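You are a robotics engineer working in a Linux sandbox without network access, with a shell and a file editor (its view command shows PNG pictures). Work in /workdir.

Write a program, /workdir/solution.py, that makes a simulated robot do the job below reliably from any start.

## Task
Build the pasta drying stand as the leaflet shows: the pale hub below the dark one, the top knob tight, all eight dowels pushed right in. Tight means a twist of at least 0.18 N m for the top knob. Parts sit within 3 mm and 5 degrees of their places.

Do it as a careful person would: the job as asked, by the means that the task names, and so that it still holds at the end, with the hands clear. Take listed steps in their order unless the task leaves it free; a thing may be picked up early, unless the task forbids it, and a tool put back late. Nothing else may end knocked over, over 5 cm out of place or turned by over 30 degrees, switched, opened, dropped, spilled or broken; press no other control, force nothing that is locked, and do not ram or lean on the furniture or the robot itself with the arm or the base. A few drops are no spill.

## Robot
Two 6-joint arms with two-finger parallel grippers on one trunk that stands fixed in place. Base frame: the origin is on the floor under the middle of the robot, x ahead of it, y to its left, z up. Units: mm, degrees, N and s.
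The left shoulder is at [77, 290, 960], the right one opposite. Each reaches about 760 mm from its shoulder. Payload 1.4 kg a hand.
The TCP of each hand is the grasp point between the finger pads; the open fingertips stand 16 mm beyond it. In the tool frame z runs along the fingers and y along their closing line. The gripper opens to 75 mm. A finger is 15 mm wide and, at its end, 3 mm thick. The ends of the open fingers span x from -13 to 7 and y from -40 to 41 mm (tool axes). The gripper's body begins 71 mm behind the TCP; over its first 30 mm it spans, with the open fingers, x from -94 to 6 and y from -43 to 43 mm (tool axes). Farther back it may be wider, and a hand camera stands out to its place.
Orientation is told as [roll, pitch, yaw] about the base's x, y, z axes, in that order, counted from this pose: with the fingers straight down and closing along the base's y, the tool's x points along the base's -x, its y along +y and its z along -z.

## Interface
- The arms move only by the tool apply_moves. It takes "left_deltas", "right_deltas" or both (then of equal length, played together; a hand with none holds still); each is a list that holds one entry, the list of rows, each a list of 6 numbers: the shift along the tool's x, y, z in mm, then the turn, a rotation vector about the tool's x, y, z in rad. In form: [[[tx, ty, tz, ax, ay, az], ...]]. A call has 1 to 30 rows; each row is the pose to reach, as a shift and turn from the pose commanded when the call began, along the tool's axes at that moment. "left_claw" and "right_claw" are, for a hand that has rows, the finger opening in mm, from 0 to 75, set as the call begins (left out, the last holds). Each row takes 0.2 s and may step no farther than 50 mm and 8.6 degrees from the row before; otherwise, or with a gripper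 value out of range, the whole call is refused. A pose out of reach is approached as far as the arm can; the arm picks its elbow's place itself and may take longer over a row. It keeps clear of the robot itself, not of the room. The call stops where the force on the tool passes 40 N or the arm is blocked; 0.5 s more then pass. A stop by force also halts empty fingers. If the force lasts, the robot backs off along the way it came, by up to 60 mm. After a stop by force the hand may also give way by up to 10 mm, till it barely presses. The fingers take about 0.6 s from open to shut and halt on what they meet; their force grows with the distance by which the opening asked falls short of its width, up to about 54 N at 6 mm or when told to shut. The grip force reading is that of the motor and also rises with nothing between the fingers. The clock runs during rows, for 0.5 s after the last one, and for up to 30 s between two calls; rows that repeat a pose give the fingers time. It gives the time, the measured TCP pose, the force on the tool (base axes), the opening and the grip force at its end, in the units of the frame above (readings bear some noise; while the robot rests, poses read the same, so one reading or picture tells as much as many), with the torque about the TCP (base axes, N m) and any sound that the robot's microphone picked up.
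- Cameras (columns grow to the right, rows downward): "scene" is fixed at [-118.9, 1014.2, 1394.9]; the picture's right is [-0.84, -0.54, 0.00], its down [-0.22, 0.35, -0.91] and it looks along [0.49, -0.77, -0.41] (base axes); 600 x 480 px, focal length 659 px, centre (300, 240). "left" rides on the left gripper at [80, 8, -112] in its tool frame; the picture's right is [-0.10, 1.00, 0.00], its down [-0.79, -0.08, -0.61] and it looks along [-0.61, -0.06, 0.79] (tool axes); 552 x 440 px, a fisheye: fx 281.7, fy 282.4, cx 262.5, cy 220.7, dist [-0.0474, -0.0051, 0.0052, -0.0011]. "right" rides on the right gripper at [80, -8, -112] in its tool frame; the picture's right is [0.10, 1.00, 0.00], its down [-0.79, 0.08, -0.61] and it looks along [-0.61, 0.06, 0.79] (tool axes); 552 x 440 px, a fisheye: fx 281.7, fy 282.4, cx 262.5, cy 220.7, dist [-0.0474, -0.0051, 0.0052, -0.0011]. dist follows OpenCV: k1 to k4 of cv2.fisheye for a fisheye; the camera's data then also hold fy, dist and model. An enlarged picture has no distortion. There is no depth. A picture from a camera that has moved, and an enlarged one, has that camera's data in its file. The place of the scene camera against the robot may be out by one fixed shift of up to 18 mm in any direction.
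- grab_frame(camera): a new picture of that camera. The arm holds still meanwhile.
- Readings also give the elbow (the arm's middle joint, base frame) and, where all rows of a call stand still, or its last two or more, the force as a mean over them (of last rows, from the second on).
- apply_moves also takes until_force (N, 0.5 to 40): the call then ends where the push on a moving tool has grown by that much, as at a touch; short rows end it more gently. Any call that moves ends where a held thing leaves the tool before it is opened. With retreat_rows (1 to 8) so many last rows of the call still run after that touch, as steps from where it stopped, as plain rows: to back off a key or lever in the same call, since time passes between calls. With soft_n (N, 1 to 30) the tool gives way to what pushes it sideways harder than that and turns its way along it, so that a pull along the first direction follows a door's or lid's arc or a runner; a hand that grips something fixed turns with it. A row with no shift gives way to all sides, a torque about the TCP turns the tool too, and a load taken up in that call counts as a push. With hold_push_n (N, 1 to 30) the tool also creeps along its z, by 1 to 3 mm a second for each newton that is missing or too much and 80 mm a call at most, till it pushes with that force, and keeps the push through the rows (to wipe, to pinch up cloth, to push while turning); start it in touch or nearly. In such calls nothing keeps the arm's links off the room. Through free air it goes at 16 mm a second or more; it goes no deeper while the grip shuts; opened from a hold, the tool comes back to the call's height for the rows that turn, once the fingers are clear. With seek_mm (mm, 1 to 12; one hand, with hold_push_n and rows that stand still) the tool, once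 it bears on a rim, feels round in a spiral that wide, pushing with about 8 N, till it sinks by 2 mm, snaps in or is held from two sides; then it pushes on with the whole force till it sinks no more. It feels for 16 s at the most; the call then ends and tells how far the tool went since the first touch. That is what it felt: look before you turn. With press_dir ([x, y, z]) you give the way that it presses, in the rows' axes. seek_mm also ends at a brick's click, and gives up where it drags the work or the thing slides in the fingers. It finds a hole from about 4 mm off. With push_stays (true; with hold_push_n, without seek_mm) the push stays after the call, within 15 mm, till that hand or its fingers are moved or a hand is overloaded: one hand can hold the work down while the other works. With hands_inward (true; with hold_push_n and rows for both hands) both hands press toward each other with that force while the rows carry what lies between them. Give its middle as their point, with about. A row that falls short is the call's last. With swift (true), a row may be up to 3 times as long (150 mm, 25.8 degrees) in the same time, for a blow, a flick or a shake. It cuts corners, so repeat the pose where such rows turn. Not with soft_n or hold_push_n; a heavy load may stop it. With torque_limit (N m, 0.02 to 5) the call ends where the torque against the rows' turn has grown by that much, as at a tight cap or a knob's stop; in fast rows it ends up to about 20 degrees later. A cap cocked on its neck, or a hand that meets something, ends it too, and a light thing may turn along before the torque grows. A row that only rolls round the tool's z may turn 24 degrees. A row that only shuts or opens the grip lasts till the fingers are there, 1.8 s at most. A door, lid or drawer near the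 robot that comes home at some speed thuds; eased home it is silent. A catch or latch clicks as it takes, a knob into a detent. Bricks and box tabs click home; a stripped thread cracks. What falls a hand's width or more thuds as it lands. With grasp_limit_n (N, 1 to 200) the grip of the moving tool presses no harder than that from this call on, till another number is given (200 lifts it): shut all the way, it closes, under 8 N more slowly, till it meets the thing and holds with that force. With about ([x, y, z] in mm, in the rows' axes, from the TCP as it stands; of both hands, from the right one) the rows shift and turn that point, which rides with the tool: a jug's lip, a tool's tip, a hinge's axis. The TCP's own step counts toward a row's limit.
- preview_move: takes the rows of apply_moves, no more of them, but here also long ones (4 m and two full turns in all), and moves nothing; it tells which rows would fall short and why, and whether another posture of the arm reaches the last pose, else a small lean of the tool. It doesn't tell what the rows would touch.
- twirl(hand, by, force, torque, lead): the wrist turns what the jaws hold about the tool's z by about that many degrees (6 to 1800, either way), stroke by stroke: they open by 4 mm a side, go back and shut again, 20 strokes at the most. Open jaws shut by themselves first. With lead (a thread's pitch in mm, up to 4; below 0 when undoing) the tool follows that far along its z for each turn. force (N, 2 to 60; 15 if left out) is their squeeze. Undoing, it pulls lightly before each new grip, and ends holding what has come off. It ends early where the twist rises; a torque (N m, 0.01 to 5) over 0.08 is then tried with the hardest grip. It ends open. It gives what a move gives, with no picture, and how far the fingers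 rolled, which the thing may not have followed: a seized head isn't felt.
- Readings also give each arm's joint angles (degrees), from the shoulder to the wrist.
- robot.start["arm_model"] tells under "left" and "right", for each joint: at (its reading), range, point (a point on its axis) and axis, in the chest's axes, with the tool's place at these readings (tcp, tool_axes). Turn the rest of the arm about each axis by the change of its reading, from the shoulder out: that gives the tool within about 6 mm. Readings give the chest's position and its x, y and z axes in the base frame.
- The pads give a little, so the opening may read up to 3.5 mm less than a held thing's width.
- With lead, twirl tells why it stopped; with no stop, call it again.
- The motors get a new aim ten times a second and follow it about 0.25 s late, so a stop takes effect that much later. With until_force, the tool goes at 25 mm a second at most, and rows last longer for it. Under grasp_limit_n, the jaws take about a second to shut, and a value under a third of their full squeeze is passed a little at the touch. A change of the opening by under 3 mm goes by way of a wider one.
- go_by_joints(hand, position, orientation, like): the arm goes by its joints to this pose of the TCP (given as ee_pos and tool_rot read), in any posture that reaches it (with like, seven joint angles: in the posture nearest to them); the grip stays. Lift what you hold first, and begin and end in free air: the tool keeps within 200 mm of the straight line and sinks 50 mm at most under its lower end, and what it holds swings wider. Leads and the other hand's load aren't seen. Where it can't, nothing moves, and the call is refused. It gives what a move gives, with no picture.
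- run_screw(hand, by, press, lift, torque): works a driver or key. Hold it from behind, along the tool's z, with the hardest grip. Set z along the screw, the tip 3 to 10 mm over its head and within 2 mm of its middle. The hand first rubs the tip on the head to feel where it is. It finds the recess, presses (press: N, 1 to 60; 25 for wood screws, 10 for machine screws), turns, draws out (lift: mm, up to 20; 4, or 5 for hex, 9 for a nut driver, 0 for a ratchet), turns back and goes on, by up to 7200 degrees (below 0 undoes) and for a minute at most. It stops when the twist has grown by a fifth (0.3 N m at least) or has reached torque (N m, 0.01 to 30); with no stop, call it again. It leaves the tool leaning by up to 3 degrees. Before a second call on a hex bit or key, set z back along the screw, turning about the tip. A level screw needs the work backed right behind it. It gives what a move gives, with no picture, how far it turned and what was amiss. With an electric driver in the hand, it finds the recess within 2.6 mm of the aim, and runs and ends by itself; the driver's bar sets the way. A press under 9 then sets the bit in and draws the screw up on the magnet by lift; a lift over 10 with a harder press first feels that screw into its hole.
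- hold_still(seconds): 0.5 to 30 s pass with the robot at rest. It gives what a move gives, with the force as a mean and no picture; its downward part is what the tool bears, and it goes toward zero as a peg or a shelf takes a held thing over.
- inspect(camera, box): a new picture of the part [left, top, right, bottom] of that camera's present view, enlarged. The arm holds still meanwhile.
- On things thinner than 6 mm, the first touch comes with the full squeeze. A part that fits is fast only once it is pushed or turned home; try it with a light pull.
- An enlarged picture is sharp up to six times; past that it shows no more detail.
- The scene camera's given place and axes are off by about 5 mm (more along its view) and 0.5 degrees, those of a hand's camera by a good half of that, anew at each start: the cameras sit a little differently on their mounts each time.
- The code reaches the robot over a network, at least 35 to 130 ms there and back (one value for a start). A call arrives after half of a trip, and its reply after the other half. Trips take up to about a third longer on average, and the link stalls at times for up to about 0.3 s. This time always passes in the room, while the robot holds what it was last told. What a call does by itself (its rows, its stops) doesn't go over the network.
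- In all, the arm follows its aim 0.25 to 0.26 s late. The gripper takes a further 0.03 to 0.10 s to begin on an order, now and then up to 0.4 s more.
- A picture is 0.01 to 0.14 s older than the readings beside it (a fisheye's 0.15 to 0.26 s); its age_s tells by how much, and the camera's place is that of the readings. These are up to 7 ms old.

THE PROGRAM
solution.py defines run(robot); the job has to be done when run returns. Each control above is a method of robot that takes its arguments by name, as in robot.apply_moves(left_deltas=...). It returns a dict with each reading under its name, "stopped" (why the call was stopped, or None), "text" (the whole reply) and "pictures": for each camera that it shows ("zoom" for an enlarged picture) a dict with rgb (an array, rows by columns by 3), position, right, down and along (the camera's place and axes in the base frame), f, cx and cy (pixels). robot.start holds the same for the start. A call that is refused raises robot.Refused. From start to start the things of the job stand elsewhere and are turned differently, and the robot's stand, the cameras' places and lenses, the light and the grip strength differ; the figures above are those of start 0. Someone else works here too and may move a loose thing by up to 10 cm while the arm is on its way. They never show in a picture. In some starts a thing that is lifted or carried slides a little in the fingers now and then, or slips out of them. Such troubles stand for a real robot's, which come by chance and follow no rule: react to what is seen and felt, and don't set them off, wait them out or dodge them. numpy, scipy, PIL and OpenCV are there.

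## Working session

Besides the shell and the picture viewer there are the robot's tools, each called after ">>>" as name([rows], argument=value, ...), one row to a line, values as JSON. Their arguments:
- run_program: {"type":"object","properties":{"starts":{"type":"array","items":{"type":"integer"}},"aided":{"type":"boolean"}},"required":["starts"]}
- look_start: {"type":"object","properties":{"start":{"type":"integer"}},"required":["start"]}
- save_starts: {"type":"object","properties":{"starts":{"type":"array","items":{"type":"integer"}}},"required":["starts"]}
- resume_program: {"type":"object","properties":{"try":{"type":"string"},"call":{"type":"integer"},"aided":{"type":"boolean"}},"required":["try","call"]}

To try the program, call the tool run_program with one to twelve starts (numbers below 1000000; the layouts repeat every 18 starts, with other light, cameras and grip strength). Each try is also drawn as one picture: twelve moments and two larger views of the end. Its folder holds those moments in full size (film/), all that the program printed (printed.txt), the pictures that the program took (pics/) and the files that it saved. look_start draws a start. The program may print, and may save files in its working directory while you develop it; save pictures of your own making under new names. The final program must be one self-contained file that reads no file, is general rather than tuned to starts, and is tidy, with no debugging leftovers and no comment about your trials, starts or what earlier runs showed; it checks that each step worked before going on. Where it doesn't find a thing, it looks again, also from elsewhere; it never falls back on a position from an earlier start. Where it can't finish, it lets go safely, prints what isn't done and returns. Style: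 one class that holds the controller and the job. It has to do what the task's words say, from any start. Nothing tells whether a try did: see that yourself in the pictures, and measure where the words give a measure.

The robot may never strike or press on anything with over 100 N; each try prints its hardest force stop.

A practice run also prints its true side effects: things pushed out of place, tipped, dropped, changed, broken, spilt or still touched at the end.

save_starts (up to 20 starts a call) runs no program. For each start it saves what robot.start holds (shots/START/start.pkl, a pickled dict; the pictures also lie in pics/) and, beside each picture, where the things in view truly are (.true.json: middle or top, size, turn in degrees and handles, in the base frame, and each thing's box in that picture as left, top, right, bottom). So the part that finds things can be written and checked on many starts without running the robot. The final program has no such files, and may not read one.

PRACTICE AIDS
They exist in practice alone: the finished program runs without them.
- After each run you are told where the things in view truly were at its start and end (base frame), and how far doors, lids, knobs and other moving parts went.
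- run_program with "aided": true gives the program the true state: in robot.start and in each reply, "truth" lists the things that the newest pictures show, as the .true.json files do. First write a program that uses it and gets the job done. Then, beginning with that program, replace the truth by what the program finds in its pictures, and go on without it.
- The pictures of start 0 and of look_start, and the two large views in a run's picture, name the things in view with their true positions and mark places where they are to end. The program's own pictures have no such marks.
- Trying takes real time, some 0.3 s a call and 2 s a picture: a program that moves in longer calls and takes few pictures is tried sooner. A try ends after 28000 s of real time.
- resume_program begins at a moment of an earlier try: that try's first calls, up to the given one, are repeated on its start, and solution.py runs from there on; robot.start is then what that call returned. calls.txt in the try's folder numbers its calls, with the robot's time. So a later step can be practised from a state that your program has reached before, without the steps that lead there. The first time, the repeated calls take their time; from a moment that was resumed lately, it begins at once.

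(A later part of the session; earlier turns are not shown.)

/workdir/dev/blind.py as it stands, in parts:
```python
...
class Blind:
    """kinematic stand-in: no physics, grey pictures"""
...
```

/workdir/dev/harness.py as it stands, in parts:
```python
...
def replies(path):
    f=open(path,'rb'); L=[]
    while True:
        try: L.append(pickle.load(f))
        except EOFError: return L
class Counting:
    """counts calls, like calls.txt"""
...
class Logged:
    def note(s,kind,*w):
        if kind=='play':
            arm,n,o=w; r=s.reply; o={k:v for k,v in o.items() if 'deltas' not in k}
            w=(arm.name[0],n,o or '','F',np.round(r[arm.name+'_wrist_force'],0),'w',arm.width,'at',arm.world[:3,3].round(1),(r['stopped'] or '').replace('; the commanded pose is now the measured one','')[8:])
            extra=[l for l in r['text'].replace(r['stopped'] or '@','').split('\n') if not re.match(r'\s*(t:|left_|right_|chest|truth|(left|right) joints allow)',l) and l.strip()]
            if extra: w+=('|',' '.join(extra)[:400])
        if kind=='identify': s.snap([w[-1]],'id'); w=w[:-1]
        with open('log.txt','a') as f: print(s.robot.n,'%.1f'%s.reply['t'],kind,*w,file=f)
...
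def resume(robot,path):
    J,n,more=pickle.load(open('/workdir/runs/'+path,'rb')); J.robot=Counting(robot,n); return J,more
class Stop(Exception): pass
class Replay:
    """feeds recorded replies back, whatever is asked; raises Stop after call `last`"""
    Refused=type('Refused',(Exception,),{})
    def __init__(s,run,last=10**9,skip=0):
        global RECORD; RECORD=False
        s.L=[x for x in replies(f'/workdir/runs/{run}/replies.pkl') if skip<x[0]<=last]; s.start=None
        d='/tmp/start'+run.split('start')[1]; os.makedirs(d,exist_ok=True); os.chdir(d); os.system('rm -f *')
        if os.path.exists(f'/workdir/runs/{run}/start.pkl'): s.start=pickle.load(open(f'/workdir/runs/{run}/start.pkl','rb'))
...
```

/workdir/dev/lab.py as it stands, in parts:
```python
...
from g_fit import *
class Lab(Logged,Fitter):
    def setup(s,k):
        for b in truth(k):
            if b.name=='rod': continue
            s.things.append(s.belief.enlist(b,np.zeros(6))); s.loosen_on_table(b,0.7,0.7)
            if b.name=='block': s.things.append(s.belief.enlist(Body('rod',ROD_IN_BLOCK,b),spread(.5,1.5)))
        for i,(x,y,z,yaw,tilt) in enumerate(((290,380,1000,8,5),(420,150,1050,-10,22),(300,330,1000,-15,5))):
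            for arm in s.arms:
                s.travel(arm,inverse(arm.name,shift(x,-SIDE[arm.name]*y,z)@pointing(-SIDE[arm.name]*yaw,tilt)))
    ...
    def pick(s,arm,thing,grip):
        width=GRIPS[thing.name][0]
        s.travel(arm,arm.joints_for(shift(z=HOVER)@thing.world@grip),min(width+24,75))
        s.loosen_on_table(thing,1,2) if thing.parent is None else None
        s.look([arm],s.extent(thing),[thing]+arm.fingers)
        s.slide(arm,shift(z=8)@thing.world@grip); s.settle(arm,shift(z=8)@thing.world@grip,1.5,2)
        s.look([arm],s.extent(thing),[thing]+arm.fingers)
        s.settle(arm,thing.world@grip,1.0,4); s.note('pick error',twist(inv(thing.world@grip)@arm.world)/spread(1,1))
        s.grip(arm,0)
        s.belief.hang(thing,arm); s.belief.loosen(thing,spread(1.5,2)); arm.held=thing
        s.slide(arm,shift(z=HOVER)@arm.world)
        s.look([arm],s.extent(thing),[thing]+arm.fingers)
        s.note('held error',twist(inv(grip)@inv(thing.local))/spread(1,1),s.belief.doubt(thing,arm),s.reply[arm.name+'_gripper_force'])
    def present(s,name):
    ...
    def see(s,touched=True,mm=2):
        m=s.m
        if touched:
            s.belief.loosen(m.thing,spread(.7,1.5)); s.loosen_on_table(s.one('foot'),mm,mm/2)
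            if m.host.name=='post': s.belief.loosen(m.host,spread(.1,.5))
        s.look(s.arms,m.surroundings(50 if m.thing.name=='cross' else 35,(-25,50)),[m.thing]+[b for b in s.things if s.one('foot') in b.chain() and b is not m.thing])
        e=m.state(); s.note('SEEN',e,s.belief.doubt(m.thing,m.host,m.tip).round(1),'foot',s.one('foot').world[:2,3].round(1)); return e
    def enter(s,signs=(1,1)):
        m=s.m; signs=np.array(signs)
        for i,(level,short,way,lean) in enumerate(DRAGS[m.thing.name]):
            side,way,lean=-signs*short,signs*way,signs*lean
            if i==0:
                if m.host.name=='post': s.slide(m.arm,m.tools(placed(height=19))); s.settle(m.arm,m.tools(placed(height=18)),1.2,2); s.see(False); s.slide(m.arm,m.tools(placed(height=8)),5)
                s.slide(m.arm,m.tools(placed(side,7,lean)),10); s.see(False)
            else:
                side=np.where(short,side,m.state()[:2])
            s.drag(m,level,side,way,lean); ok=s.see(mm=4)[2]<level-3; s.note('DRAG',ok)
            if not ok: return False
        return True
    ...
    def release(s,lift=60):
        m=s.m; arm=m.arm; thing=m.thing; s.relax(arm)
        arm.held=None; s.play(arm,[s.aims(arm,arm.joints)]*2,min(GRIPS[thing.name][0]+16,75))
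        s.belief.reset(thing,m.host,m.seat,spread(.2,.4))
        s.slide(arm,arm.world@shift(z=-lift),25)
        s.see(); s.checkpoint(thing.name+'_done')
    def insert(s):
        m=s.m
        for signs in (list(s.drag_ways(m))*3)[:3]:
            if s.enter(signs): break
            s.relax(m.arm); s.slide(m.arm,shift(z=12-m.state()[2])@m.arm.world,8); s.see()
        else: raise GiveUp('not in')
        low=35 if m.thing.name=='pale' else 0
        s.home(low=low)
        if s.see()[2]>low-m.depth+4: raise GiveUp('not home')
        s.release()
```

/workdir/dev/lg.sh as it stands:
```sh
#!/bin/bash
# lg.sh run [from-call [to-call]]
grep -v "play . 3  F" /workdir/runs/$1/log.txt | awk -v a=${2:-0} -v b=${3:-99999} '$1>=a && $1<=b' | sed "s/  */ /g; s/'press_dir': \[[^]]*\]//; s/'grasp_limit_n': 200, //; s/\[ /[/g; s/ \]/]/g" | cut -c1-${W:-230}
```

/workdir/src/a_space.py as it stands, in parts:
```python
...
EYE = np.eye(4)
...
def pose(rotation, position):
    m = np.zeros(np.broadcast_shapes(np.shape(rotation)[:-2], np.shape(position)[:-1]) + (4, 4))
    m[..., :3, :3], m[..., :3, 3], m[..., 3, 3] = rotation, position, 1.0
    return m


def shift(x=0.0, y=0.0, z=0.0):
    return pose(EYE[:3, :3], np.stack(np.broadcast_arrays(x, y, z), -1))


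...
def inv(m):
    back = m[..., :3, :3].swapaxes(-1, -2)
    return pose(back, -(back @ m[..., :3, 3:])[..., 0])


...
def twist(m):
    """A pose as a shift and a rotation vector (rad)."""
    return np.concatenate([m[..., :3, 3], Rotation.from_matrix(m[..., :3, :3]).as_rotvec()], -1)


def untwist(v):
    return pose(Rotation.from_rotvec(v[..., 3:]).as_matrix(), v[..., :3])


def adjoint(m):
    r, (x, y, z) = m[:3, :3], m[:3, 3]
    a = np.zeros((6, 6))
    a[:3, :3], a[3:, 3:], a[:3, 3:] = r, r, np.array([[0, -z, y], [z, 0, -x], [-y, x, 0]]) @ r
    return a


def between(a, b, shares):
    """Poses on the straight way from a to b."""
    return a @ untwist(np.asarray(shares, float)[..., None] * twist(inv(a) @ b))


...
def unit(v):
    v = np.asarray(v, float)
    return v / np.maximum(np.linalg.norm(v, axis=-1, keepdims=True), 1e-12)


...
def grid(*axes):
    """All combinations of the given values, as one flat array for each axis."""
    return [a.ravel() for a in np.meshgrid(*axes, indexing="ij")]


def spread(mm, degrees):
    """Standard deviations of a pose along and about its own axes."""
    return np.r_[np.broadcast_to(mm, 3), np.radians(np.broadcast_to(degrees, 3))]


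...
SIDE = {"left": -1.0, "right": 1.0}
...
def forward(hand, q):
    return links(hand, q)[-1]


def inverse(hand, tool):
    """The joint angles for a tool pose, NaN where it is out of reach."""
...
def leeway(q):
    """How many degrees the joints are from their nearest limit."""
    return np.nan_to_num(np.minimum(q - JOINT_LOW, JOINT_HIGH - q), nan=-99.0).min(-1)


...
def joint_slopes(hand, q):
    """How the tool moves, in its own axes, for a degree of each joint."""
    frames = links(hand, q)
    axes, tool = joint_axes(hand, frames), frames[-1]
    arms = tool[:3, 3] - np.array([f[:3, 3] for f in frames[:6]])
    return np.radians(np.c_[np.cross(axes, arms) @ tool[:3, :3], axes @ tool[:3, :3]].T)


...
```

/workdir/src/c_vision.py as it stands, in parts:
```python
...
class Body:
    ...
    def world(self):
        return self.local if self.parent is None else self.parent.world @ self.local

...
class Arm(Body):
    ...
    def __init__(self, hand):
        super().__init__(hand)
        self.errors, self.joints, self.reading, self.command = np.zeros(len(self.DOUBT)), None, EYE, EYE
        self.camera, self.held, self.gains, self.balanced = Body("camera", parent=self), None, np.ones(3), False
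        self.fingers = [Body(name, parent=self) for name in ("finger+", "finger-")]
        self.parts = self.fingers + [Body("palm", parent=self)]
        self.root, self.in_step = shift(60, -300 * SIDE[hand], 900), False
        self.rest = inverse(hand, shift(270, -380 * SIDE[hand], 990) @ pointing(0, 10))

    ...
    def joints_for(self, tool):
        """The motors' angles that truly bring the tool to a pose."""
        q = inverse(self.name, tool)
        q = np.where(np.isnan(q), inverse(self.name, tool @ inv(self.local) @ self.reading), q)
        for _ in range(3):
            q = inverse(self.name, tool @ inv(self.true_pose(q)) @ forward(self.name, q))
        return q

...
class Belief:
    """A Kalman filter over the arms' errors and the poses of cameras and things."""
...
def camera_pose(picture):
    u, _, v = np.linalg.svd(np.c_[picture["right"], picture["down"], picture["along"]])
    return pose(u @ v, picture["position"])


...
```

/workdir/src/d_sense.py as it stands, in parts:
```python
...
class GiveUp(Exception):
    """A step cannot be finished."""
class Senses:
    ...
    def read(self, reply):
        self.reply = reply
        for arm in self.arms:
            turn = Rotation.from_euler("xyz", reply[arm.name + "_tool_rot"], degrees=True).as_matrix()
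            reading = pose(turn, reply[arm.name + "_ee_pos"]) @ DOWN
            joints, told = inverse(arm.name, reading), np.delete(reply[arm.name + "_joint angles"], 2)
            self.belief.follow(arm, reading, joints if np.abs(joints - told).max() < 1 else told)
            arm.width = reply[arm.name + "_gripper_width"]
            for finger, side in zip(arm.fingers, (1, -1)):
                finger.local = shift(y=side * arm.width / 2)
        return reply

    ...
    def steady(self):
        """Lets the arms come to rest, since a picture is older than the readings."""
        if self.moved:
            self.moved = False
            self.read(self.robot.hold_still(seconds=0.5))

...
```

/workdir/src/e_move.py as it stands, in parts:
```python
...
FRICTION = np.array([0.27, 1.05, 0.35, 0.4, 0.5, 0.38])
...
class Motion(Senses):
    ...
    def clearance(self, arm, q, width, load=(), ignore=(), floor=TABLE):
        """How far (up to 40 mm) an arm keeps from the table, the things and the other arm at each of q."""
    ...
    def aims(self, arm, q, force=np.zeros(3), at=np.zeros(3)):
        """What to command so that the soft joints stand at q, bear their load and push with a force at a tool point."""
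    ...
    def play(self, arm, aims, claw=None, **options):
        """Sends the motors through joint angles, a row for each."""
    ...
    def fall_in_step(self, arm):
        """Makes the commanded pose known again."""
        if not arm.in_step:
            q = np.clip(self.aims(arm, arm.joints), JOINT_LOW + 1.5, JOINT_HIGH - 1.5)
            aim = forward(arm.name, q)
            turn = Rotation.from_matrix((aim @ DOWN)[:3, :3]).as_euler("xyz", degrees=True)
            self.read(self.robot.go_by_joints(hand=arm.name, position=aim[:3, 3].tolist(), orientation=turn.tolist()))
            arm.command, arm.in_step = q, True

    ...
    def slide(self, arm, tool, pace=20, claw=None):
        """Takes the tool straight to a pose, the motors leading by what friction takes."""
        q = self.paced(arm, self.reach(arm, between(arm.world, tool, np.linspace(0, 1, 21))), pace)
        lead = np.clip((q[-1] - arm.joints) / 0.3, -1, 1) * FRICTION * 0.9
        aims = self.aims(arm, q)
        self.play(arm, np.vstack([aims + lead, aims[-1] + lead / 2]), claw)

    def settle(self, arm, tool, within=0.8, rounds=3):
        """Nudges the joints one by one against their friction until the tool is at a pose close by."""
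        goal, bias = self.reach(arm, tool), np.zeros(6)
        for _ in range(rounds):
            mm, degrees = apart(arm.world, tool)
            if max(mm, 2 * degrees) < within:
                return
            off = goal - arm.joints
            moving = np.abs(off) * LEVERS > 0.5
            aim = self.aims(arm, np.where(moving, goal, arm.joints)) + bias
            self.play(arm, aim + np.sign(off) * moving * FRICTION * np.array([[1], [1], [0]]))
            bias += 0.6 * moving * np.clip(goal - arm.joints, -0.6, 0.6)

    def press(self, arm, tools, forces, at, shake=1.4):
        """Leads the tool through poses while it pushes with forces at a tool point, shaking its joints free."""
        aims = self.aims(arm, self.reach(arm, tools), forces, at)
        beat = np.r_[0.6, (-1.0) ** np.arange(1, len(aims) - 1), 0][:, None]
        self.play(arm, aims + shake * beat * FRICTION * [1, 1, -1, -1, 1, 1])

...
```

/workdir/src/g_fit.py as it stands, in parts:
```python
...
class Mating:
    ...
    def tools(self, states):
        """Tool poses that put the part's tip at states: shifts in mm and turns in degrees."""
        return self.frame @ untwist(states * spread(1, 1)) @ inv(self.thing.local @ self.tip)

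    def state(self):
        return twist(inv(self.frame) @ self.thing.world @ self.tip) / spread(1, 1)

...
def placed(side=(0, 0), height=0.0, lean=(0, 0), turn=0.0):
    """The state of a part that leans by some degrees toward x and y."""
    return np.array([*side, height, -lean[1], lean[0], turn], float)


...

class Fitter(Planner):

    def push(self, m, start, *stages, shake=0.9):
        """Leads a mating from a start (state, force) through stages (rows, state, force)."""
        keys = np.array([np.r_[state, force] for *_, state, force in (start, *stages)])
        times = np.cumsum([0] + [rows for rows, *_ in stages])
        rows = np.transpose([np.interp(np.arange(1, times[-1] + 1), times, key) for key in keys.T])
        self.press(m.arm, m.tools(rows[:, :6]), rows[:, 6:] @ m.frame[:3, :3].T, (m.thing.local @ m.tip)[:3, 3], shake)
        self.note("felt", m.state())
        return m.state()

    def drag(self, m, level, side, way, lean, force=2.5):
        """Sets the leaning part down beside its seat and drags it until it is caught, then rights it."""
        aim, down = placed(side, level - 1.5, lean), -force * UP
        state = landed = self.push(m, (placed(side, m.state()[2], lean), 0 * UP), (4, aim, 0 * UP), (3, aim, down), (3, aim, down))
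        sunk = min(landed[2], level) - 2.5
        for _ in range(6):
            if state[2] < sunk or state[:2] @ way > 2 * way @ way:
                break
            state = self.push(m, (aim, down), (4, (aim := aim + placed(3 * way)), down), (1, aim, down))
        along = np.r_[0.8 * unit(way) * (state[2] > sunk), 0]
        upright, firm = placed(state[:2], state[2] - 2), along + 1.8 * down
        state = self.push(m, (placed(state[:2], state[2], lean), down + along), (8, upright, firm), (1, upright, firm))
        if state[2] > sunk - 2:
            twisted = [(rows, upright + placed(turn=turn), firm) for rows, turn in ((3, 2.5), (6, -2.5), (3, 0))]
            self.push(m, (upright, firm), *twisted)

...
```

```bash
cd /workdir/dev; cat > t17.py <<'E'
from lab import *
def history(run,cmd):
    L=replies(f'/workdir/runs/{run}/replies.pkl'); q={}; out=[]
    for n,k,kw,r in L:
        if 'left_ee_pos' not in r: continue
        for h in SIDE:
            if k=='go_by_joints' and kw['hand']==h: cmd[h]=pose(Rotation.from_euler('xyz',kw['orientation'],degrees=True).as_matrix(),kw['position'])@DOWN
            now=inverse(h,pose(Rotation.from_euler('xyz',r[h+'_tool_rot'],degrees=True).as_matrix(),r[h+'_ee_pos'])@DOWN)
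            if h+'_deltas' in kw and h in cmd:
                P=cmd[h]@untwist(np.array(kw[h+'_deltas'][0])); out.append((n,h,inverse(h,cmd[h]),inverse(h,P),q.get(h,now),now,np.delete(r[h+'_joint angles'],2))); cmd[h]=P[-1]
            q[h]=now
    return out
if __name__=='__main__':
  J,_=resume(type('R',(),dict(start=0,Refused=0)),sys.argv[2])
  for n,h,c0,C,q0,q1,told in history(sys.argv[1],{a.name:forward(a.name,a.command) for a in J.arms}):
    if 1<len(C)<6 and int(sys.argv[3])<=n<=int(sys.argv[4]): print(n,len(C),'c0',(c0-q0).round(1),'push',(C[0 if len(C)==3 else -2]-q0).round(1),'hold',(C[-1]-q0).round(1),'went',(q1-q0).round(2),(told-q1).round(1))
E
python3 -W ignore t17.py 021_start3 020_start3/ck_cross_done.pkl 100 112; grep "^10[3-9]" ../runs/021_start3/log.txt; python3 -c "
from harness import *
L=replies('/workdir/runs/021_start3/replies.pkl'); print([x[3]['text'] for x in L if x[0]==108][0])"
```

```text
103 4 c0 [-0.2  1.1 -0.8  0.9 -0.6 -0.2] push [-0.6  3.7  4.1 -5.7 -1.2 -0.7] hold [-0.5  3.3  4.  -5.5 -1.  -0.5] went [-0.35  2.82  3.94 -5.34 -0.53 -0.15] [-0.   0.   0.  -0.  -0.   0.1]
106 3 c0 [-0.1  0.4  0.1 -0.3 -0.5 -0.3] push [ 0.   1.4  1.  -1.8 -0.7  0. ] hold [ 0.   0.4  0.6 -1.4 -0.2  0. ] went [-0.01  0.57  0.88 -0.92  0.08 -0.01] [-0.  -0.1  0.1 -0.1  0.   0.1]
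107 3 c0 [ 0.  -0.2 -0.3 -0.5 -0.3  0. ] push [ 0.  -0.2 -0.7 -1.2 -1.   0. ] hold [ 0.  -0.2 -0.3 -0.8 -0.5  0. ] went [ 0.04 -0.05 -0.79 -0.69 -0.37  0.04] [ 0.  -0.1  0.2 -0.1  0.   0. ]
108 3 c0 [-0.  -0.1  0.4 -0.1 -0.1 -0. ] push [ 0.  -0.2  1.2  0.4 -0.1  0. ] hold [ 0.  -0.2  0.8  0.  -0.1  0. ] went [ 0.04 -0.03  1.48 -0.02 -0.02  0.04] [ 0.  -0.   0.1 -0.1  0.   0. ]
109 3 c0 [-0.  -0.1 -0.7  0.1 -0.1 -0. ] push [-0.3 -0.2 -1.4  0.6 -0.1 -0.6] hold [-0.1 -0.2 -1.   0.2 -0.1 -0.3] went [ 0.   -0.04 -1.64  0.47  0.07 -0.4 ] [ 0.   0.  -0.1  0.  -0.   0. ]
111 5 c0 [-0.  -0.2  0.8 -0.3 -0.1  0.2] push [ 0.  -3.6 -6.4  8.5  0.  -0. ] hold [ 0.  -3.1 -6.2  8.3 -0.  -0. ] went [ 0.08 -2.2  -5.31  7.02  0.11  0.08] [-0.  -0.1  0.1 -0.  -0.1 -0. ]
103 135.6 play r 4  F [ 4.  2. -0.] w 50.0 at [ 517.9 -169.7  767.9] 
105 136.7 look r:pos100 r:fin100 r:fin100  [0.4 0.2 0.7]
106 138.2 play r 3  F [-4. -1.  1.] w 50.0 at [ 514.9 -170.6  758.6] 
107 139.4 play r 3  F [-1.  0. -1.] w 50.0 at [ 521.3 -167.5  761.3] 
108 140.6 play r 3  F [-3. -1.  0.] w 50.0 at [ 514.2 -168.9  756.3] 
109 141.8 play r 3  F [-3. -1.  0.] w 50.0 at [ 520.5 -167.8  762.8] 
109 141.8 pick error [-3.05  1.07 -3.74 -0.15 -0.61 -0.21]
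t: 140.6
left_ee_pos: [273.3, 382.3, 990.0]
left_tool_rot: [0.8, -10.3, -0.7]
left_wrist_force: [1.5, 0.3, 0.4]
left_wrist_torque: [0.02, 0.0, -0.01]
left_gripper_width: 59.9
left_gripper_force: 0.1
left_joint angles: [-19.4, -9.6, 0.0, 110.2, 69.5, 87.3, -19.7]
left_elbow: [37.1, 292.0, 1221.3]
right_ee_pos: [513.2, -169.8, 758.9]
right_tool_rot: [1.1, 0.7, 1.4]
right_wrist_force: [-2.9, -1.1, 0.1]
right_wrist_torque: [-0.02, 0.0, 0.0]
right_gripper_width: 50.0
right_gripper_force: 0.0
right_joint angles: [14.4, 70.4, 0.0, 44.8, 65.2, 88.8, 13.0]
right_elbow: [319.5, -230.5, 1046.8]
right joints allow a turn about the tool's z of: [100.0, -130.0]
chest position: [-0.1, -0.0, 960.0]
chest axes: [[1.0, 0.0, 0.0], [0.0, 1.0, 0.0], [0.0, 0.0, 1.0]]
```

```bash
cd /workdir; python3 - <<'E'
p='/workdir/src/a_space.py'; s=open(p).read()
s=s.replace('''    return np.concatenate([m[..., :3, 3], Rotation.from_matrix(m[..., :3, :3]).as_rotvec()], -1)
''','''    turns = Rotation.from_matrix(m[..., :3, :3].reshape(-1, 3, 3)).as_rotvec()
    return np.concatenate([m[..., :3, 3], turns.reshape(m.shape[:-2] + (3,))], -1)
''')
s=s.replace('''    return pose(Rotation.from_rotvec(v[..., 3:]).as_matrix(), v[..., :3])
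''','''    turns = Rotation.from_rotvec(v[..., 3:].reshape(-1, 3)).as_matrix()
    return pose(turns.reshape(v.shape[:-1] + (3, 3)), v[..., :3])
''')
open(p,'w').write(s)
p='/workdir/src/e_move.py'; s=open(p).read()
a=s.index("    def settle("); b=s.index("    def press(")
s=s[:a]+'''    def settle(self, arm, tool, at=EYE, within=1.0, rounds=3):
        """Brings a frame on the tool to where it is at a pose close by, with the joints that are worth moving."""
        for _ in range(rounds):
            off = twist(inv(arm.world @ at) @ tool @ at) / spread(1, 0.6)
            if np.linalg.norm(off) < within:
                return
            slopes = adjoint(inv(at)) @ joint_slopes(arm.name, arm.joints) / spread(1, 0.6)[:, None]
            chosen = np.transpose(grid(*[(0, 1)] * 6))[:, None] * slopes
            steps = np.linalg.pinv(chosen) @ off
            step = steps[(np.square(steps @ slopes.T - off).sum(1) + np.square(chosen * SCATTER).sum((1, 2))).argmin()]
            way, goal = np.sign(step.round(3)), arm.joints + step
            if not way.any():
                return
            lead = way > 0, np.arange(6)
            lead = lead[0].astype(int), lead[1]
            self.play(arm, self.aims(arm, goal) + way * FRICTION * arm.drag[lead] * np.array([[1], [1], [0]]))
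            arm.drag[lead] = np.clip(arm.drag[lead] + 0.6 * way * (goal - arm.joints) / FRICTION, 0.2, 1.8)

'''.replace('''            lead = way > 0, np.arange(6)
            lead = lead[0].astype(int), lead[1]
''','''            lead = (way > 0).astype(int), np.arange(6)
''')+s[b:]
s=s.replace("SAG = ","SCATTER = np.array([0.1, 0.22, 0.22, 0.12, 0.12, 0.1])\nSAG = ")
open(p,'w').write(s)
p='/workdir/src/c_vision.py'; s=open(p).read()
s=s.replace("self.root, self.in_step = shift(60, -300 * SIDE[hand], 900), False","self.root, self.in_step, self.drag = shift(60, -300 * SIDE[hand], 900), False, np.ones((2, 6))")
open(p,'w').write(s)
p='/workdir/dev/lab.py'; s=open(p).read()
s=s.replace("s.settle(arm,shift(z=8)@thing.world@grip,1.5,2)","s.settle(arm,shift(z=8)@thing.world@grip,within=2.5,rounds=1)")
s=s.replace("s.settle(arm,thing.world@grip,1.0,4)","s.settle(arm,thing.world@grip,within=1.3)")
s=s.replace("s.settle(m.arm,m.tools(placed(height=18)),1.2,2)","s.settle(m.arm,m.tools(placed(height=18)),m.thing.local@m.tip,1.5,2)")
s=s.replace("""10); s.see(False)
""","""10); s.see(False); s.settle(m.arm,m.tools(placed(side,4,lean)),m.thing.local@m.tip,1.5,2); s.note('hover',m.state())
""")
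open(p,'w').write(s)
p='/workdir/dev/harness.py'; s=open(p).read()
s=s.replace("J.robot=Counting(robot,n); return J,more","""J.robot=Counting(robot,n)
    for a in J.arms: vars(a).setdefault('drag',np.ones((2,6)))
    vars(J).setdefault('moved',False)
    return J,more""")
open(p,'w').write(s)
E
cat > solution.py <<'E'
import sys; sys.path.insert(0,'/workdir/dev')
from lab import *
def run(robot):
    J,_=resume(robot,'021_start3/ck_post.pkl')
    try:
        J.insert()
        for n in ('rod','pale','spacer','dark','disc'): J.present(n); J.insert()
    except (GiveUp,Blocked) as e: print(repr(e))
E
cat > dev/smoke.py <<'E'
from blind import *
import lab,runpy,harness
k=int(sys.argv[1]); os.makedirs(f'/tmp/start{k}',exist_ok=True); os.chdir(f'/tmp/start{k}'); os.system('rm -f *')
lab.Lab.track=lambda s,v,b:(setattr(s,'sightings',[]),(set(b),set()))[1]
lab.Belief.fit=lambda *a:[]
lab.Lab.discover=lambda *a:None
lab.Lab.snap=lambda *a:None
R=Blind(k); old=lab.resume
def resume(robot,path):
    J,m=old(robot,path)
    for a in J.arms: R.T[a.name]=forward(a.name,a.command); R.r[a.name+'_gripper_width']=a.width
    return J,m
lab.resume=resume
runpy.run_path('/workdir/solution.py')['run'](R); os.system('tail -1 log.txt')
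E
cd dev; time python3 -W ignore smoke.py 3; grep "plan\|CHECK" /tmp/start3/log.txt
```

```text
140 16.5 SEEN [ -4.14  -3.99 -21.4   -1.05   1.08  -0.02] [5.1 4.9 2.4 2.1 2.2 3.1] foot [424.6  63.7]
GiveUp('not home')
real	0m0.900s
user	0m0.574s
sys	0m0.104s
```

>>> resume_program(try="021_start3", call=119, aided=true)

```text
start 3: the program ran to its end; ended at 184 s after 23 calls; force stops 0; side effects: none; picture: runs/022_start3/film.png
truly, at the start (base frame, mm): drilled foot bar middle [442.0, 62.0, 755.0], turned 168.0 degrees; cross bar middle [540.0, 191.0, 755.0], turned -178.0 degrees; post middle [527.0, -168.0, 753.0], turned -85.0 degrees; lifting rod middle [498.0, -385.0, 818.0], turned -143.0 degrees; pale hub middle [360.0, -260.0, 754.0], turned 176.0 degrees; dowel middle [416.0, 400.0, 757.0], turned 175.0 degrees; dowel middle [458.0, 396.0, 757.0], turned 175.0 degrees; dowel middle [499.0, 392.0, 757.0], turned 175.0 degrees; dowel middle [541.0, 388.0, 757.0], turned 175.0 degrees; dark hub middle [460.0, -286.0, 754.0], turned -110.0 degrees; dowel middle [583.0, 384.0, 757.0], turned 175.0 degrees; dowel middle [625.0, 380.0, 757.0], turned 175.0 degrees; dowel middle [667.0, 376.0, 757.0], turned 175.0 degrees; dowel middle [709.0, 372.0, 757.0], turned 175.0 degrees; spacer middle [538.0, -57.0, 760.0], turned 47.0 degrees; cover disc middle [552.0, -274.0, 745.0], turned -120.0 degrees
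truly, at the end (base frame, mm): drilled foot bar middle [416.0, 64.0, 755.0], turned 165.0 degrees; cross bar middle [417.0, 64.0, 755.0], turned 75.0 degrees; post middle [417.0, 64.0, 894.0], turned -15.0 degrees; lifting rod middle [498.0, -385.0, 818.0], turned -143.0 degrees; pale hub middle [360.0, -260.0, 754.0], turned 176.0 degrees; dowel middle [416.0, 400.0, 757.0], turned 175.0 degrees; dowel middle [541.0, 388.0, 757.0], turned 175.0 degrees; dark hub middle [460.0, -286.0, 754.0], turned -110.0 degrees; dowel middle [583.0, 384.0, 757.0], turned 175.0 degrees; dowel middle [625.0, 380.0, 757.0], turned 175.0 degrees; dowel middle [667.0, 376.0, 757.0], turned 175.0 degrees; dowel middle [708.0, 372.0, 757.0], turned 175.0 degrees; spacer middle [538.0, -57.0, 760.0], turned 47.0 degrees; cover disc middle [552.0, -274.0, 745.0], turned -120.0 degrees; top knob middle [380.0, -370.0, 755.0], turned -16.0 degrees; dowel rest middle [561.0, 386.0, 748.0], turned -95.0 degrees
Blocked('out of reach')
```

```bash
cd /workdir; W=150 dev/lg.sh 022_start3 | grep -v "play\|wide"
```

```text
123 159.9 look l:pos93 l:foo95 l:cro100 r:pos100 [0. 0. 0.1] [-0.3 0.5 0.2]
123 159.9 SEEN [-2.02 2.96 7.17 5.56 5.34 0.35] [0.6 0.3 0.7 0.2 0.2 0.4] foot [424.6 63.6]
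125 162.8 hover [-2.34 5.23 3.5 6.33 5.44 0.07]
126 165.4 felt [-3.31 2.21 -0.44 5.41 5.41 -0.07]
127 167.0 felt [-1.15 0.47 -0.64 5.36 5.48 0.13]
128 168.6 felt [-0.85 -0.11 -0.45 5.46 5.53 -0.17]
129 170.3 felt [0.29 -2.41 -0.47 5.45 5.57 -0.57]
130 171.9 felt [1.2 -4.51 -0.68 5.52 5.68 -0.97]
131 174.3 felt [7.34 2.66 -15.08 2.51 -1.24 -0.13]
135 175.4 look l:pos95 l:foo96 l:cro100 r:pos100 [0. -0.1 0.] [-0.1 0.5 0.1]
135 175.4 SEEN [0.27 0.75 -14.05 2.38 -0.95 1.03] [0.6 0.3 0.5 0.2 0.3 0.7] foot [417.7 64.5]
135 175.4 DRAG True
136 179.8 felt [0.49 0.36 -27.38 0.1 -0.17 0.12]
140 180.9 look l:pos94 l:foo93 l:cro100 r:pos99 [0.1 -0.1 0.] [0.2 -0.3 -0.2]
140 180.9 SEEN [0.22 -0.24 -28.31 0.02 -0.42 1.11] [0.5 0.3 0.5 0.2 0.3 0.7] foot [416.4 63.8]
```

```bash
cd /workdir; python3 - <<'E'
p='/workdir/src/e_move.py'; s=open(p).read()
a=s.index("    def settle(")
s=s[:a]+'''    def withdraw(self, arm, distance=40.0):
        """Takes an open hand off what it held, by the way that leaves it most room."""
        up, tilt, back = grid((0, 0.5, 1), (0, -10, 10), (1, 0.6, 0))
        goals = shift(z=up * distance) @ arm.world @ rot("y", tilt) @ shift(z=-back * distance)
        q = arm.joints_for(between(arm.world, goals[:, None], np.linspace(0.2, 1, 5)))
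        reached = np.flatnonzero((leeway(q) > 0.5).all(1))
        if len(reached):
            gaps = np.minimum(self.clearance(arm, q[reached], arm.width), [4, 6, 8, 12, 16])
            merit = gaps.sum(1) + 3 * gaps.min(1) - (up + np.abs(tilt) / 10 - back)[reached]
            self.slide(arm, goals[reached[merit.argmax()]], 25)

'''+s[a:]
open(p,'w').write(s)
p='/workdir/dev/lab.py'; s=open(p).read()
s=s.replace("s.slide(arm,arm.world@shift(z=-lift),25)","s.withdraw(arm)")
s=s.replace("if s.see()[2]>low-m.depth+4: raise GiveUp('not home')","if s.see()[2]>low-m.depth+4 and not BLIND: raise GiveUp('not home')").replace("class Lab(","BLIND=False\nclass Lab(")
open(p,'w').write(s)
p='/workdir/dev/smoke.py'; s=open(p).read()
s=s.replace("R=Blind(k);","lab.BLIND=True; R=Blind(k);")
open(p,'w').write(s)
E
cd dev; time python3 -W ignore smoke.py 3; grep "plan\|CHECK" /tmp/start3/log.txt
```

```text
449 267.8 CHECKPOINT disc_done
148 20.4 CHECKPOINT post_done
148 20.4 plan rod right 0.6645840769992131
170 46.6 CHECKPOINT rod
198 64.6 CHECKPOINT rod_done
198 64.6 plan pale left 1.5670465013183528
221 90.2 CHECKPOINT pale
262 117.5 CHECKPOINT pale_done
262 117.5 plan spacer right 1.809814887839972
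285 138.9 CHECKPOINT spacer
322 163.0 CHECKPOINT spacer_done
322 163.0 plan dark right 1.508223260255722
345 188.2 CHECKPOINT dark
385 214.9 CHECKPOINT dark_done
385 214.9 plan disc right 3.317726013706249
408 240.1 CHECKPOINT disc
449 267.8 CHECKPOINT disc_done
real	0m12.849s
user	0m11.964s
sys	0m0.300s
```

```bash
cd /workdir; cat >> dev/harness.py <<'E'
class Hybrid:
    """replays recorded calls skip+1..last of a run, then goes on with the robot"""
    def __init__(s,robot,run,skip,last):
        s.__dict__.update(r=robot,start=robot.start,Refused=robot.Refused,L=[x for x in replies(f'/workdir/runs/{run}/replies.pkl') if skip<x[0]<=last])
    def __getattr__(s,k):
        def g(**kw):
            if not s.L: return getattr(s.r,k)(**kw)
            n,kk,old,r=s.L.pop(0); assert kk==k,(n,kk,k)
            for key in old:
                if 'deltas' in key: assert np.abs(np.array(old[key])[0,-1]-np.array(kw[key])[0,-1]).max()<0.05,(n,'differs')
            return r
        return g
E
cat > solution.py <<'E'
import sys; sys.path.insert(0,'/workdir/dev')
from lab import *
def run(robot):
    J,_=resume(Hybrid(robot,'022_start3',119,140),'021_start3/ck_post.pkl')
    try:
        J.insert()
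        for n in ('rod','pale','spacer','dark','disc'): J.present(n); J.insert()
    except (GiveUp,Blocked) as e: print(repr(e))
E
```

```text
(no output)
```

>>> resume_program(try="022_start3", call=140, aided=true)

```text
start 3: the program ran to its end; ended at 392 s after 165 calls; force stops 0; side effects: tree hub low is still touched; picture: runs/023_start3/film.png
truly, at the start (base frame, mm): drilled foot bar middle [442.0, 62.0, 755.0], turned 168.0 degrees; cross bar middle [540.0, 191.0, 755.0], turned -178.0 degrees; post middle [527.0, -168.0, 753.0], turned -85.0 degrees; lifting rod middle [498.0, -385.0, 818.0], turned -143.0 degrees; pale hub middle [360.0, -260.0, 754.0], turned 176.0 degrees; dowel middle [416.0, 400.0, 757.0], turned 175.0 degrees; dowel middle [458.0, 396.0, 757.0], turned 175.0 degrees; dowel middle [499.0, 392.0, 757.0], turned 175.0 degrees; dowel middle [541.0, 388.0, 757.0], turned 175.0 degrees; dark hub middle [460.0, -286.0, 754.0], turned -110.0 degrees; dowel middle [583.0, 384.0, 757.0], turned 175.0 degrees; dowel middle [625.0, 380.0, 757.0], turned 175.0 degrees; dowel middle [667.0, 376.0, 757.0], turned 175.0 degrees; dowel middle [709.0, 372.0, 757.0], turned 175.0 degrees; spacer middle [538.0, -57.0, 760.0], turned 47.0 degrees; cover disc middle [552.0, -274.0, 745.0], turned -120.0 degrees
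truly, at the end (base frame, mm): drilled foot bar middle [414.0, 62.0, 755.0], turned 167.0 degrees; cross bar middle [414.0, 62.0, 755.0], turned 77.0 degrees; post middle [416.0, 61.0, 895.0], turned -13.0 degrees; lifting rod middle [312.0, 85.0, 815.0], turned -58.0 degrees; pale hub middle [422.0, 62.0, 1060.0], turned 167.0 degrees; dowel middle [416.0, 400.0, 757.0], turned 175.0 degrees; dowel middle [458.0, 396.0, 757.0], turned 175.0 degrees; dowel middle [499.0, 392.0, 757.0], turned 175.0 degrees; dowel middle [541.0, 388.0, 757.0], turned 175.0 degrees; dark hub middle [460.0, -286.0, 754.0], turned -110.0 degrees; dowel middle [583.0, 384.0, 757.0], turned 175.0 degrees; dowel middle [625.0, 380.0, 757.0], turned 175.0 degrees; dowel middle [667.0, 376.0, 757.0], turned 175.0 degrees; dowel middle [708.0, 372.0, 757.0], turned 175.0 degrees; spacer middle [538.0, -57.0, 760.0], turned 47.0 degrees; cover disc middle [552.0, -274.0, 745.0], turned -120.0 degrees
GiveUp('not in')
```

```bash
cd /workdir; W=150 dev/lg.sh 023_start3 141 | grep -v "play\|wide"
```

```text
147 188.1 look l:pos94 l:foo95 l:cro100 r:pos100 [0. -0.1 0.] [0.4 0.3 0.1]
147 188.1 SEEN [0.16 -0.21 -28.39 -0.18 -0.45 1.02] [0.4 0.3 0.3 0.2 0.2 0.7] foot [416.4 64.]
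147 188.1 CHECKPOINT post_done
147 188.1 plan rod right 0.6553906422674185
151 200.7 look r:rod97 [-0.1 -0.8 -0.5]
154 203.4 look r:rod90 r:fin83 r:fin89 [-0.1 -0.7 -0.3]
157 207.4 pick error [-0.18 -0.6 -0.37 -0.05 -0.75 0.15]
162 211.2 look r:rod93 r:fin93 r:fin100 [-0.1 -0. -0.1]
162 211.2 held error [-0.22 0.18 -0.68 -0.09 -0.75 -0.03] [0.57 0.48 0.85 0.25 0.28 2.52] 57.0
168 222.1 look l:rod90 l:foo99 l:cro100 l:pos100 r:rod99 r:foo99 r:cro100 [-0.1 0. 0.2] [-0.4 -0.2 0.5]
168 222.1 SEEN [-3.42 0.81 42.29 -0.87 0.56 0.18] [0.2 0.3 0.3 0.2 0.1 2.5] foot [416.3 64.1]
168 222.1 CHECKPOINT rod
173 227.4 look l:rod94 l:foo97 l:cro100 l:pos96 r:rod88 r:foo100 r:cro100 [-0.1 0. -0.] [-0.2 0.1 0.4]
173 227.4 SEEN [-0.42 -1.35 5.31 -7.75 7.52 0.13] [0.1 0.2 0.2 0.2 0.1 2.5] foot [416.2 64.1]
175 231.0 hover [-1.62 -1.08 4.76 -7.75 7.61 0.09]
176 233.6 felt [-0.31 1.43 -4.75 -7.37 7.69 0.18]
177 235.2 felt [-0.04 1.58 -6.21 -7.37 7.78 0.14]
178 236.8 felt [0.95 4.24 -7.68 -7.27 7.78 0.15]
179 239.3 felt [0.58 8.31 -18.36 0.86 0.17 -0.31]
184 240.4 look l:rod94 l:foo99 l:cro100 l:pos100 r:rod85 r:foo95 r:cro98 [0.1 0. 0.] [-0.2 0. 0.3]
184 240.4 SEEN [0.61 0.2 -18.26 1.05 0.13 -2.55] [0.2 1.1 0.3 0.6 0.2 2.9] foot [414.2 61.8]
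184 240.4 DRAG True
185 245.5 felt [-0.7 0.33 -23.85 0.31 0.16 -0.16]
189 246.6 look l:rod93 l:foo100 l:cro100 l:pos100 r:rod82 r:foo100 r:cro100 [0.1 -0.1 0.3] [-0.5 0.3 0.3]
189 246.6 SEEN [-0.02 0.07 -24.55 0.65 0.07 -0.27] [0.3 1.3 0.2 0.7 0.2 3.3] foot [414. 61.]
196 252.7 look l:foo100 l:cro100 l:pos95 r:rod70 r:foo100 r:cro100 [0.1 -0. 0.1] [-0.5 0.3 0.5]
196 252.7 SEEN [0.09 -1.58 -22.37 -1.74 -0.46 -0.] [0.3 1.7 0.7 1.1 0.2 1.6] foot [414.4 61.6]
196 252.7 CHECKPOINT rod_done
196 252.7 plan pale left 1.5539680708172998
202 275.0 look l:pal100 [0.2 -0.1 0.3]
206 279.3 look l:pal100 l:fin100 l:fin95 [0.8 0. 0.4]
209 283.3 pick error [-0.55 -0.78 -1.13 0.62 0.21 -0.28]
214 287.5 look l:pal99 l:fin80 l:fin96 [-0. -0. 0.1]
214 287.5 held error [-0.65 -0.02 -0.95 0.6 -0.06 -0.17] [0.25 0.26 0.19 0.22 0.24 0.34] 57.0
221 297.6 look l:pal99 r:pal99 r:pos71 [0. -0.1 0.2] [-0.1 -0. 0.8]
221 297.6 SEEN [-4.32 1.43 27.52 1.25 -0.74 0.08] [0.3 0.2 0.2 0.1 0.1 0.5] foot [414.2 62.1]
221 297.6 CHECKPOINT pale
227 303.8 look l:pal99 l:pos86 r:pal99 r:pos81 [-0.4 1. -0.3] [-0.1 0. 0.]
227 303.8 SEEN [-0.25 0.22 19.21 0.02 -0.56 0.04] [0.2 0.2 0.2 0.1 0.2 0.4] foot [414.2 62.1]
232 309.0 look l:pal98 l:pos100 r:pal96 r:pos100 [0.1 0.5 0.2] [-0.1 -0.1 -0.1]
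232 309.0 SEEN [-2.92 -3.36 7.2 5.27 -5.57 -0.01] [0.2 0.2 0.6 0.2 0.2 0.4] foot [414.2 62.1]
233 310.8 hover [-3.35 -4.13 4.2 5.33 -5.51 -0.07]
234 313.4 felt [-3.12 -2.61 -1.11 5.66 -5.62 0.01]
235 315.1 felt [-1.66 -1.71 -0.88 5.46 -5.52 0.07]
236 316.7 felt [0.51 1.32 -0.9 5.33 -5.49 0.12]
237 318.3 felt [3.54 3.43 -0.52 5.27 -5.65 0.14]
238 320.8 felt [4.48 5.76 -0.89 0.44 -0.62 -0.03]
239 323.8 felt [3.79 3.55 -0.7 0.04 -0.16 -0.32]
243 324.9 look l:pal99 l:pos100 r:pal99 r:pos96 [-0.2 0.1 0.4] [0. 0.4 0.1]
243 324.9 SEEN [-3.02 -2.54 -0.23 1.34 -1.24 -0.34] [0.2 0.2 0.5 0.2 0.2 0.5] foot [413.9 61.5]
243 324.9 DRAG False
249 329.3 look l:pal98 l:pos100 r:pal99 [-0. -0.1 0.] [0.1 0. 0.1]
249 329.3 SEEN [0.05 2.8 11.6 -0.02 -0.5 0.18] [0.6 0.5 0.5 0.2 0.2 0.6] foot [414.4 61.1]
255 334.9 look l:pal99 l:pos84 r:pal99 r:pos80 [-0.2 -0.6 -0.4] [-0.7 0.5 -0.4]
255 334.9 SEEN [0.52 2.27 19.5 -0.03 -0.21 -0.14] [0.2 0.2 0.2 0.2 0.2 0.5] foot [414.3 61.1]
260 339.9 look l:pal99 l:pos100 r:pal99 r:pos97 [0.3 -1.1 0.6] [-0.1 0. -0.]
260 339.9 SEEN [1.53 3.71 6.45 -5.16 5.21 -0.57] [0.2 0.2 0.6 0.2 0.2 0.5] foot [414.2 61.2]
262 342.8 hover [1.86 3.37 4.06 -5. 5.34 -0.15]
263 345.4 felt [2.03 3.36 -1.35 -5.35 5.29 0.04]
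264 347.1 felt [1.03 2.62 -1.55 -5.36 5.42 -0.12]
265 348.7 felt [-0.98 1.69 -1.61 -5.13 5.33 -0.07]
266 350.3 felt [-4.7 -2.22 -1.32 -5.25 5.47 -0.26]
267 352.7 felt [-6.43 -0.24 -1.03 -0.39 0.96 -0.12]
268 355.7 felt [-7.77 -4.13 -1.11 -0.47 0.22 -0.7]
272 356.9 look l:pal100 l:pos51 r:pal98 [-0. 0.2 -0.2] [0.5 0.1 0.1]
272 356.9 SEEN [-7.28 -4.71 0.22 -0.71 0.36 -0.88] [1.7 1.3 0.6 0.4 0.4 0.7] foot [413.5 61.4]
272 356.9 DRAG False
278 361.6 look l:pal97 r:pal97 r:pos100 [0. -0. -0.2] [0.1 -0.1 0.1]
278 361.6 SEEN [-4.61 -4.5 10.66 -0.8 0.8 -0.57] [0.3 0.2 0.4 0.2 0.2 0.6] foot [413.6 61.6]
282 365.2 look l:pal98 l:pos73 r:pal99 [-0.3 -1.3 0.3] [0.1 -0. -0.2]
282 365.2 SEEN [-1.76 0.34 18.17 0.05 0. -0.14] [0.3 0.2 0.3 0.2 0.2 0.6] foot [413.5 61.6]
287 370.2 look l:pal99 l:pos100 r:pal98 r:pos98 [-0.2 -0.3 0.7] [-0. -0.6 -0.2]
287 370.2 SEEN [-3.67 3.01 7.4 -5.3 -5.61 -0.07] [0.2 0.2 0.7 0.2 0.2 0.5] foot [413.5 61.7]
289 373.1 hover [-3.73 2.8 3.21 -5.18 -5.66 -0.04]
290 375.8 felt [-2.21 3.72 -0.67 -5.61 -5.74 0.2]
291 377.4 felt [-0.92 2.24 -1.14 -5.48 -5.63 0.18]
292 379.0 felt [0.27 -1.92 -1.03 -5.54 -5.65 0.15]
293 380.6 felt [3.77 -2.89 -1.16 -5.41 -5.53 0.23]
294 383.1 felt [7.58 -5.26 -1.17 -1.12 -0.99 0.33]
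295 386.1 felt [5.43 -5.6 -0.85 -0.46 -0.36 -0.14]
299 387.2 look l:pal99 l:pos100 r:pal98 r:pos100 [-0.2 -0. 0.3] [-0. 0.3 0.1]
299 387.2 SEEN [-3.13 2.08 0.2 -2.03 -1.86 0.12] [0.2 0.2 0.5 0.2 0.2 0.6] foot [414.6 61.5]
299 387.2 DRAG False
305 391.5 look l:pal98 l:pos100 r:pal98 [-0.1 -0. 0.1] [0.2 0.1 0.2]
305 391.5 SEEN [1.18 -5.42 10.84 -1.15 -0.86 0.41] [0.6 0.5 0.5 0.2 0.2 0.6] foot [413.8 61.1]
```

```bash
cd /workdir
python3 - <<'E'
p='/workdir/src/g_fit.py'; s=open(p).read()
s=s.replace('''        for _ in range(6):
            if state[2] < sunk or state[:2] @ way > 2 * way @ way:
                break
''','''        play = WOBBLE if m.host.name == "post" else 0.0
        while state[2] > sunk and state[:2] @ way < (2 + play) * way @ way and (aim - state)[:2] @ unit(way) < 9:
''')
s=s.replace('''        along = np.r_[0.8''','''        self.note("dragged")
        along = np.r_[0.8''')
s=s.replace('''

class Fitter''','''WOBBLE = 11.0  # how far the loose post's top may go along with what is dragged over it


class Fitter''')
open(p,'w').write(s)
p='/workdir/dev/lab.py'; s=open(p).read()
s=s.replace("spread(.1,.5))","spread(.1,(.9,.9,.5)))")
open(p,'w').write(s)
E
cat > solution.py <<'E'
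import sys; sys.path.insert(0,'/workdir/dev')
from lab import *
def run(robot):
    J,_=resume(robot,'023_start3/ck_pale.pkl')
    old=Lab.note
    Lab.note=lambda s,k,*w: s.see() if k=='dragged' else old(s,k,*w)
    try:
        J.insert()
        for n in ('spacer','dark','disc'): J.present(n); J.insert()
    except (GiveUp,Blocked) as e: print(repr(e))
E
```

```text
(no output)
```

>>> resume_program(try="023_start3", call=221, aided=true)

```text
start 3: the program ran to its end; ended at 336 s after 34 calls; force stops 0; side effects: tree hub low is still touched; picture: runs/024_start3/film.png
truly, at the start (base frame, mm): drilled foot bar middle [442.0, 62.0, 755.0], turned 168.0 degrees; cross bar middle [540.0, 191.0, 755.0], turned -178.0 degrees; post middle [527.0, -168.0, 753.0], turned -85.0 degrees; lifting rod middle [498.0, -385.0, 818.0], turned -143.0 degrees; pale hub middle [360.0, -260.0, 754.0], turned 176.0 degrees; dowel middle [416.0, 400.0, 757.0], turned 175.0 degrees; dowel middle [458.0, 396.0, 757.0], turned 175.0 degrees; dowel middle [499.0, 392.0, 757.0], turned 175.0 degrees; dowel middle [541.0, 388.0, 757.0], turned 175.0 degrees; dark hub middle [460.0, -286.0, 754.0], turned -110.0 degrees; dowel middle [583.0, 384.0, 757.0], turned 175.0 degrees; dowel middle [625.0, 380.0, 757.0], turned 175.0 degrees; dowel middle [667.0, 376.0, 757.0], turned 175.0 degrees; dowel middle [709.0, 372.0, 757.0], turned 175.0 degrees; spacer middle [538.0, -57.0, 760.0], turned 47.0 degrees; cover disc middle [552.0, -274.0, 745.0], turned -120.0 degrees
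truly, at the end (base frame, mm): drilled foot bar middle [397.0, 79.0, 755.0], turned 168.0 degrees; cross bar middle [397.0, 80.0, 755.0], turned 78.0 degrees; post middle [394.0, 85.0, 895.0], turned -12.0 degrees; lifting rod middle [295.0, 102.0, 815.0], turned -57.0 degrees; pale hub middle [392.0, 88.0, 989.0], turned 168.0 degrees; dowel middle [416.0, 400.0, 757.0], turned 175.0 degrees; dowel middle [458.0, 396.0, 757.0], turned 175.0 degrees; dowel middle [499.0, 392.0, 757.0], turned 175.0 degrees; dowel middle [541.0, 388.0, 757.0], turned 175.0 degrees; dark hub middle [460.0, -286.0, 754.0], turned -110.0 degrees; dowel middle [583.0, 384.0, 757.0], turned 175.0 degrees; dowel middle [625.0, 380.0, 757.0], turned 175.0 degrees; dowel middle [667.0, 376.0, 757.0], turned 175.0 degrees; dowel middle [708.0, 372.0, 757.0], turned 175.0 degrees; spacer middle [538.0, -57.0, 760.0], turned 47.0 degrees; cover disc middle [552.0, -274.0, 745.0], turned -120.0 degrees
GiveUp('not home')
```

```bash
cd /workdir; W=130 dev/lg.sh 024_start3 141 | grep -v "play\|wide"
```

```text
227 303.7 look l:pal99 l:pos81 r:pal99 r:pos81 [-0.2 0.6 -0.6] [-0.1 0.2 -0.1]
227 303.7 SEEN [-0.19 0.38 18.76 0.02 -0.61 0.07] [0.2 0.2 0.2 0.1 0.2 0.4] foot [414.2 62.1]
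232 308.7 look l:pal99 l:pos100 r:pal94 r:pos98 [0. 0.5 0.] [-0. -0.3 -0.]
232 308.7 SEEN [-3.47 -3.94 8.34 4.98 -5.28 -0.13] [0.2 0.2 0.6 0.2 0.2 0.4] foot [414.2 62.1]
234 311.5 hover [-2.84 -3.57 5.1 5.31 -5.38 -0.05]
235 314.2 felt [-2.64 -1.74 -0.82 5.7 -5.56 0.03]
236 315.8 felt [-1.25 -0.73 -0.82 5.31 -5.37 0.05]
237 317.4 felt [0.56 2.28 -0.64 5.37 -5.43 0.05]
238 319.1 felt [3.64 4.21 -0.49 5.05 -5.43 0.02]
239 320.7 felt [7.03 7.67 -0.59 5.05 -5.41 0.12]
240 322.3 felt [9.36 8.9 -0.67 4.73 -5.41 0.2]
241 323.9 felt [12.49 12.81 -4.89 5.24 -5.58 0.02]
245 325.1 look l:pal98 l:pos100 r:pal99 r:pos93 [-0.2 0. 0.4] [-0.2 0.2 0.1]
245 325.1 SEEN [0.05 0.04 -4.71 7.63 -7.84 -0.2] [0.3 0.2 0.5 0.2 0.2 0.5] foot [412.2 63.2]
246 328.7 felt [13.89 17. -17.58 2.09 -1.27 -0.1]
250 329.9 look l:pal99 l:pos64 r:pal98 [-0.2 -0. -0.1] [-0. 0.2 0.]
250 329.9 SEEN [-0.09 -0.18 -18.54 2.19 -1.56 -0.15] [0.7 0.6 0.3 0.2 0.2 0.7] foot [397.9 78.8]
250 329.9 DRAG True
251 334.1 felt [-2.38 -1.47 -59.71 -0.92 0.46 -0.2]
255 335.2 look l:pal92 l:pos91 r:pal99 [0.1 0. 0.1] [0.4 0.1 0.1]
255 335.2 SEEN [-0.76 -0.81 -60.58 -1.16 0.76 0.21] [0.5 0.4 0.2 0.3 0.3 0.8] foot [397.2 79.1]
```

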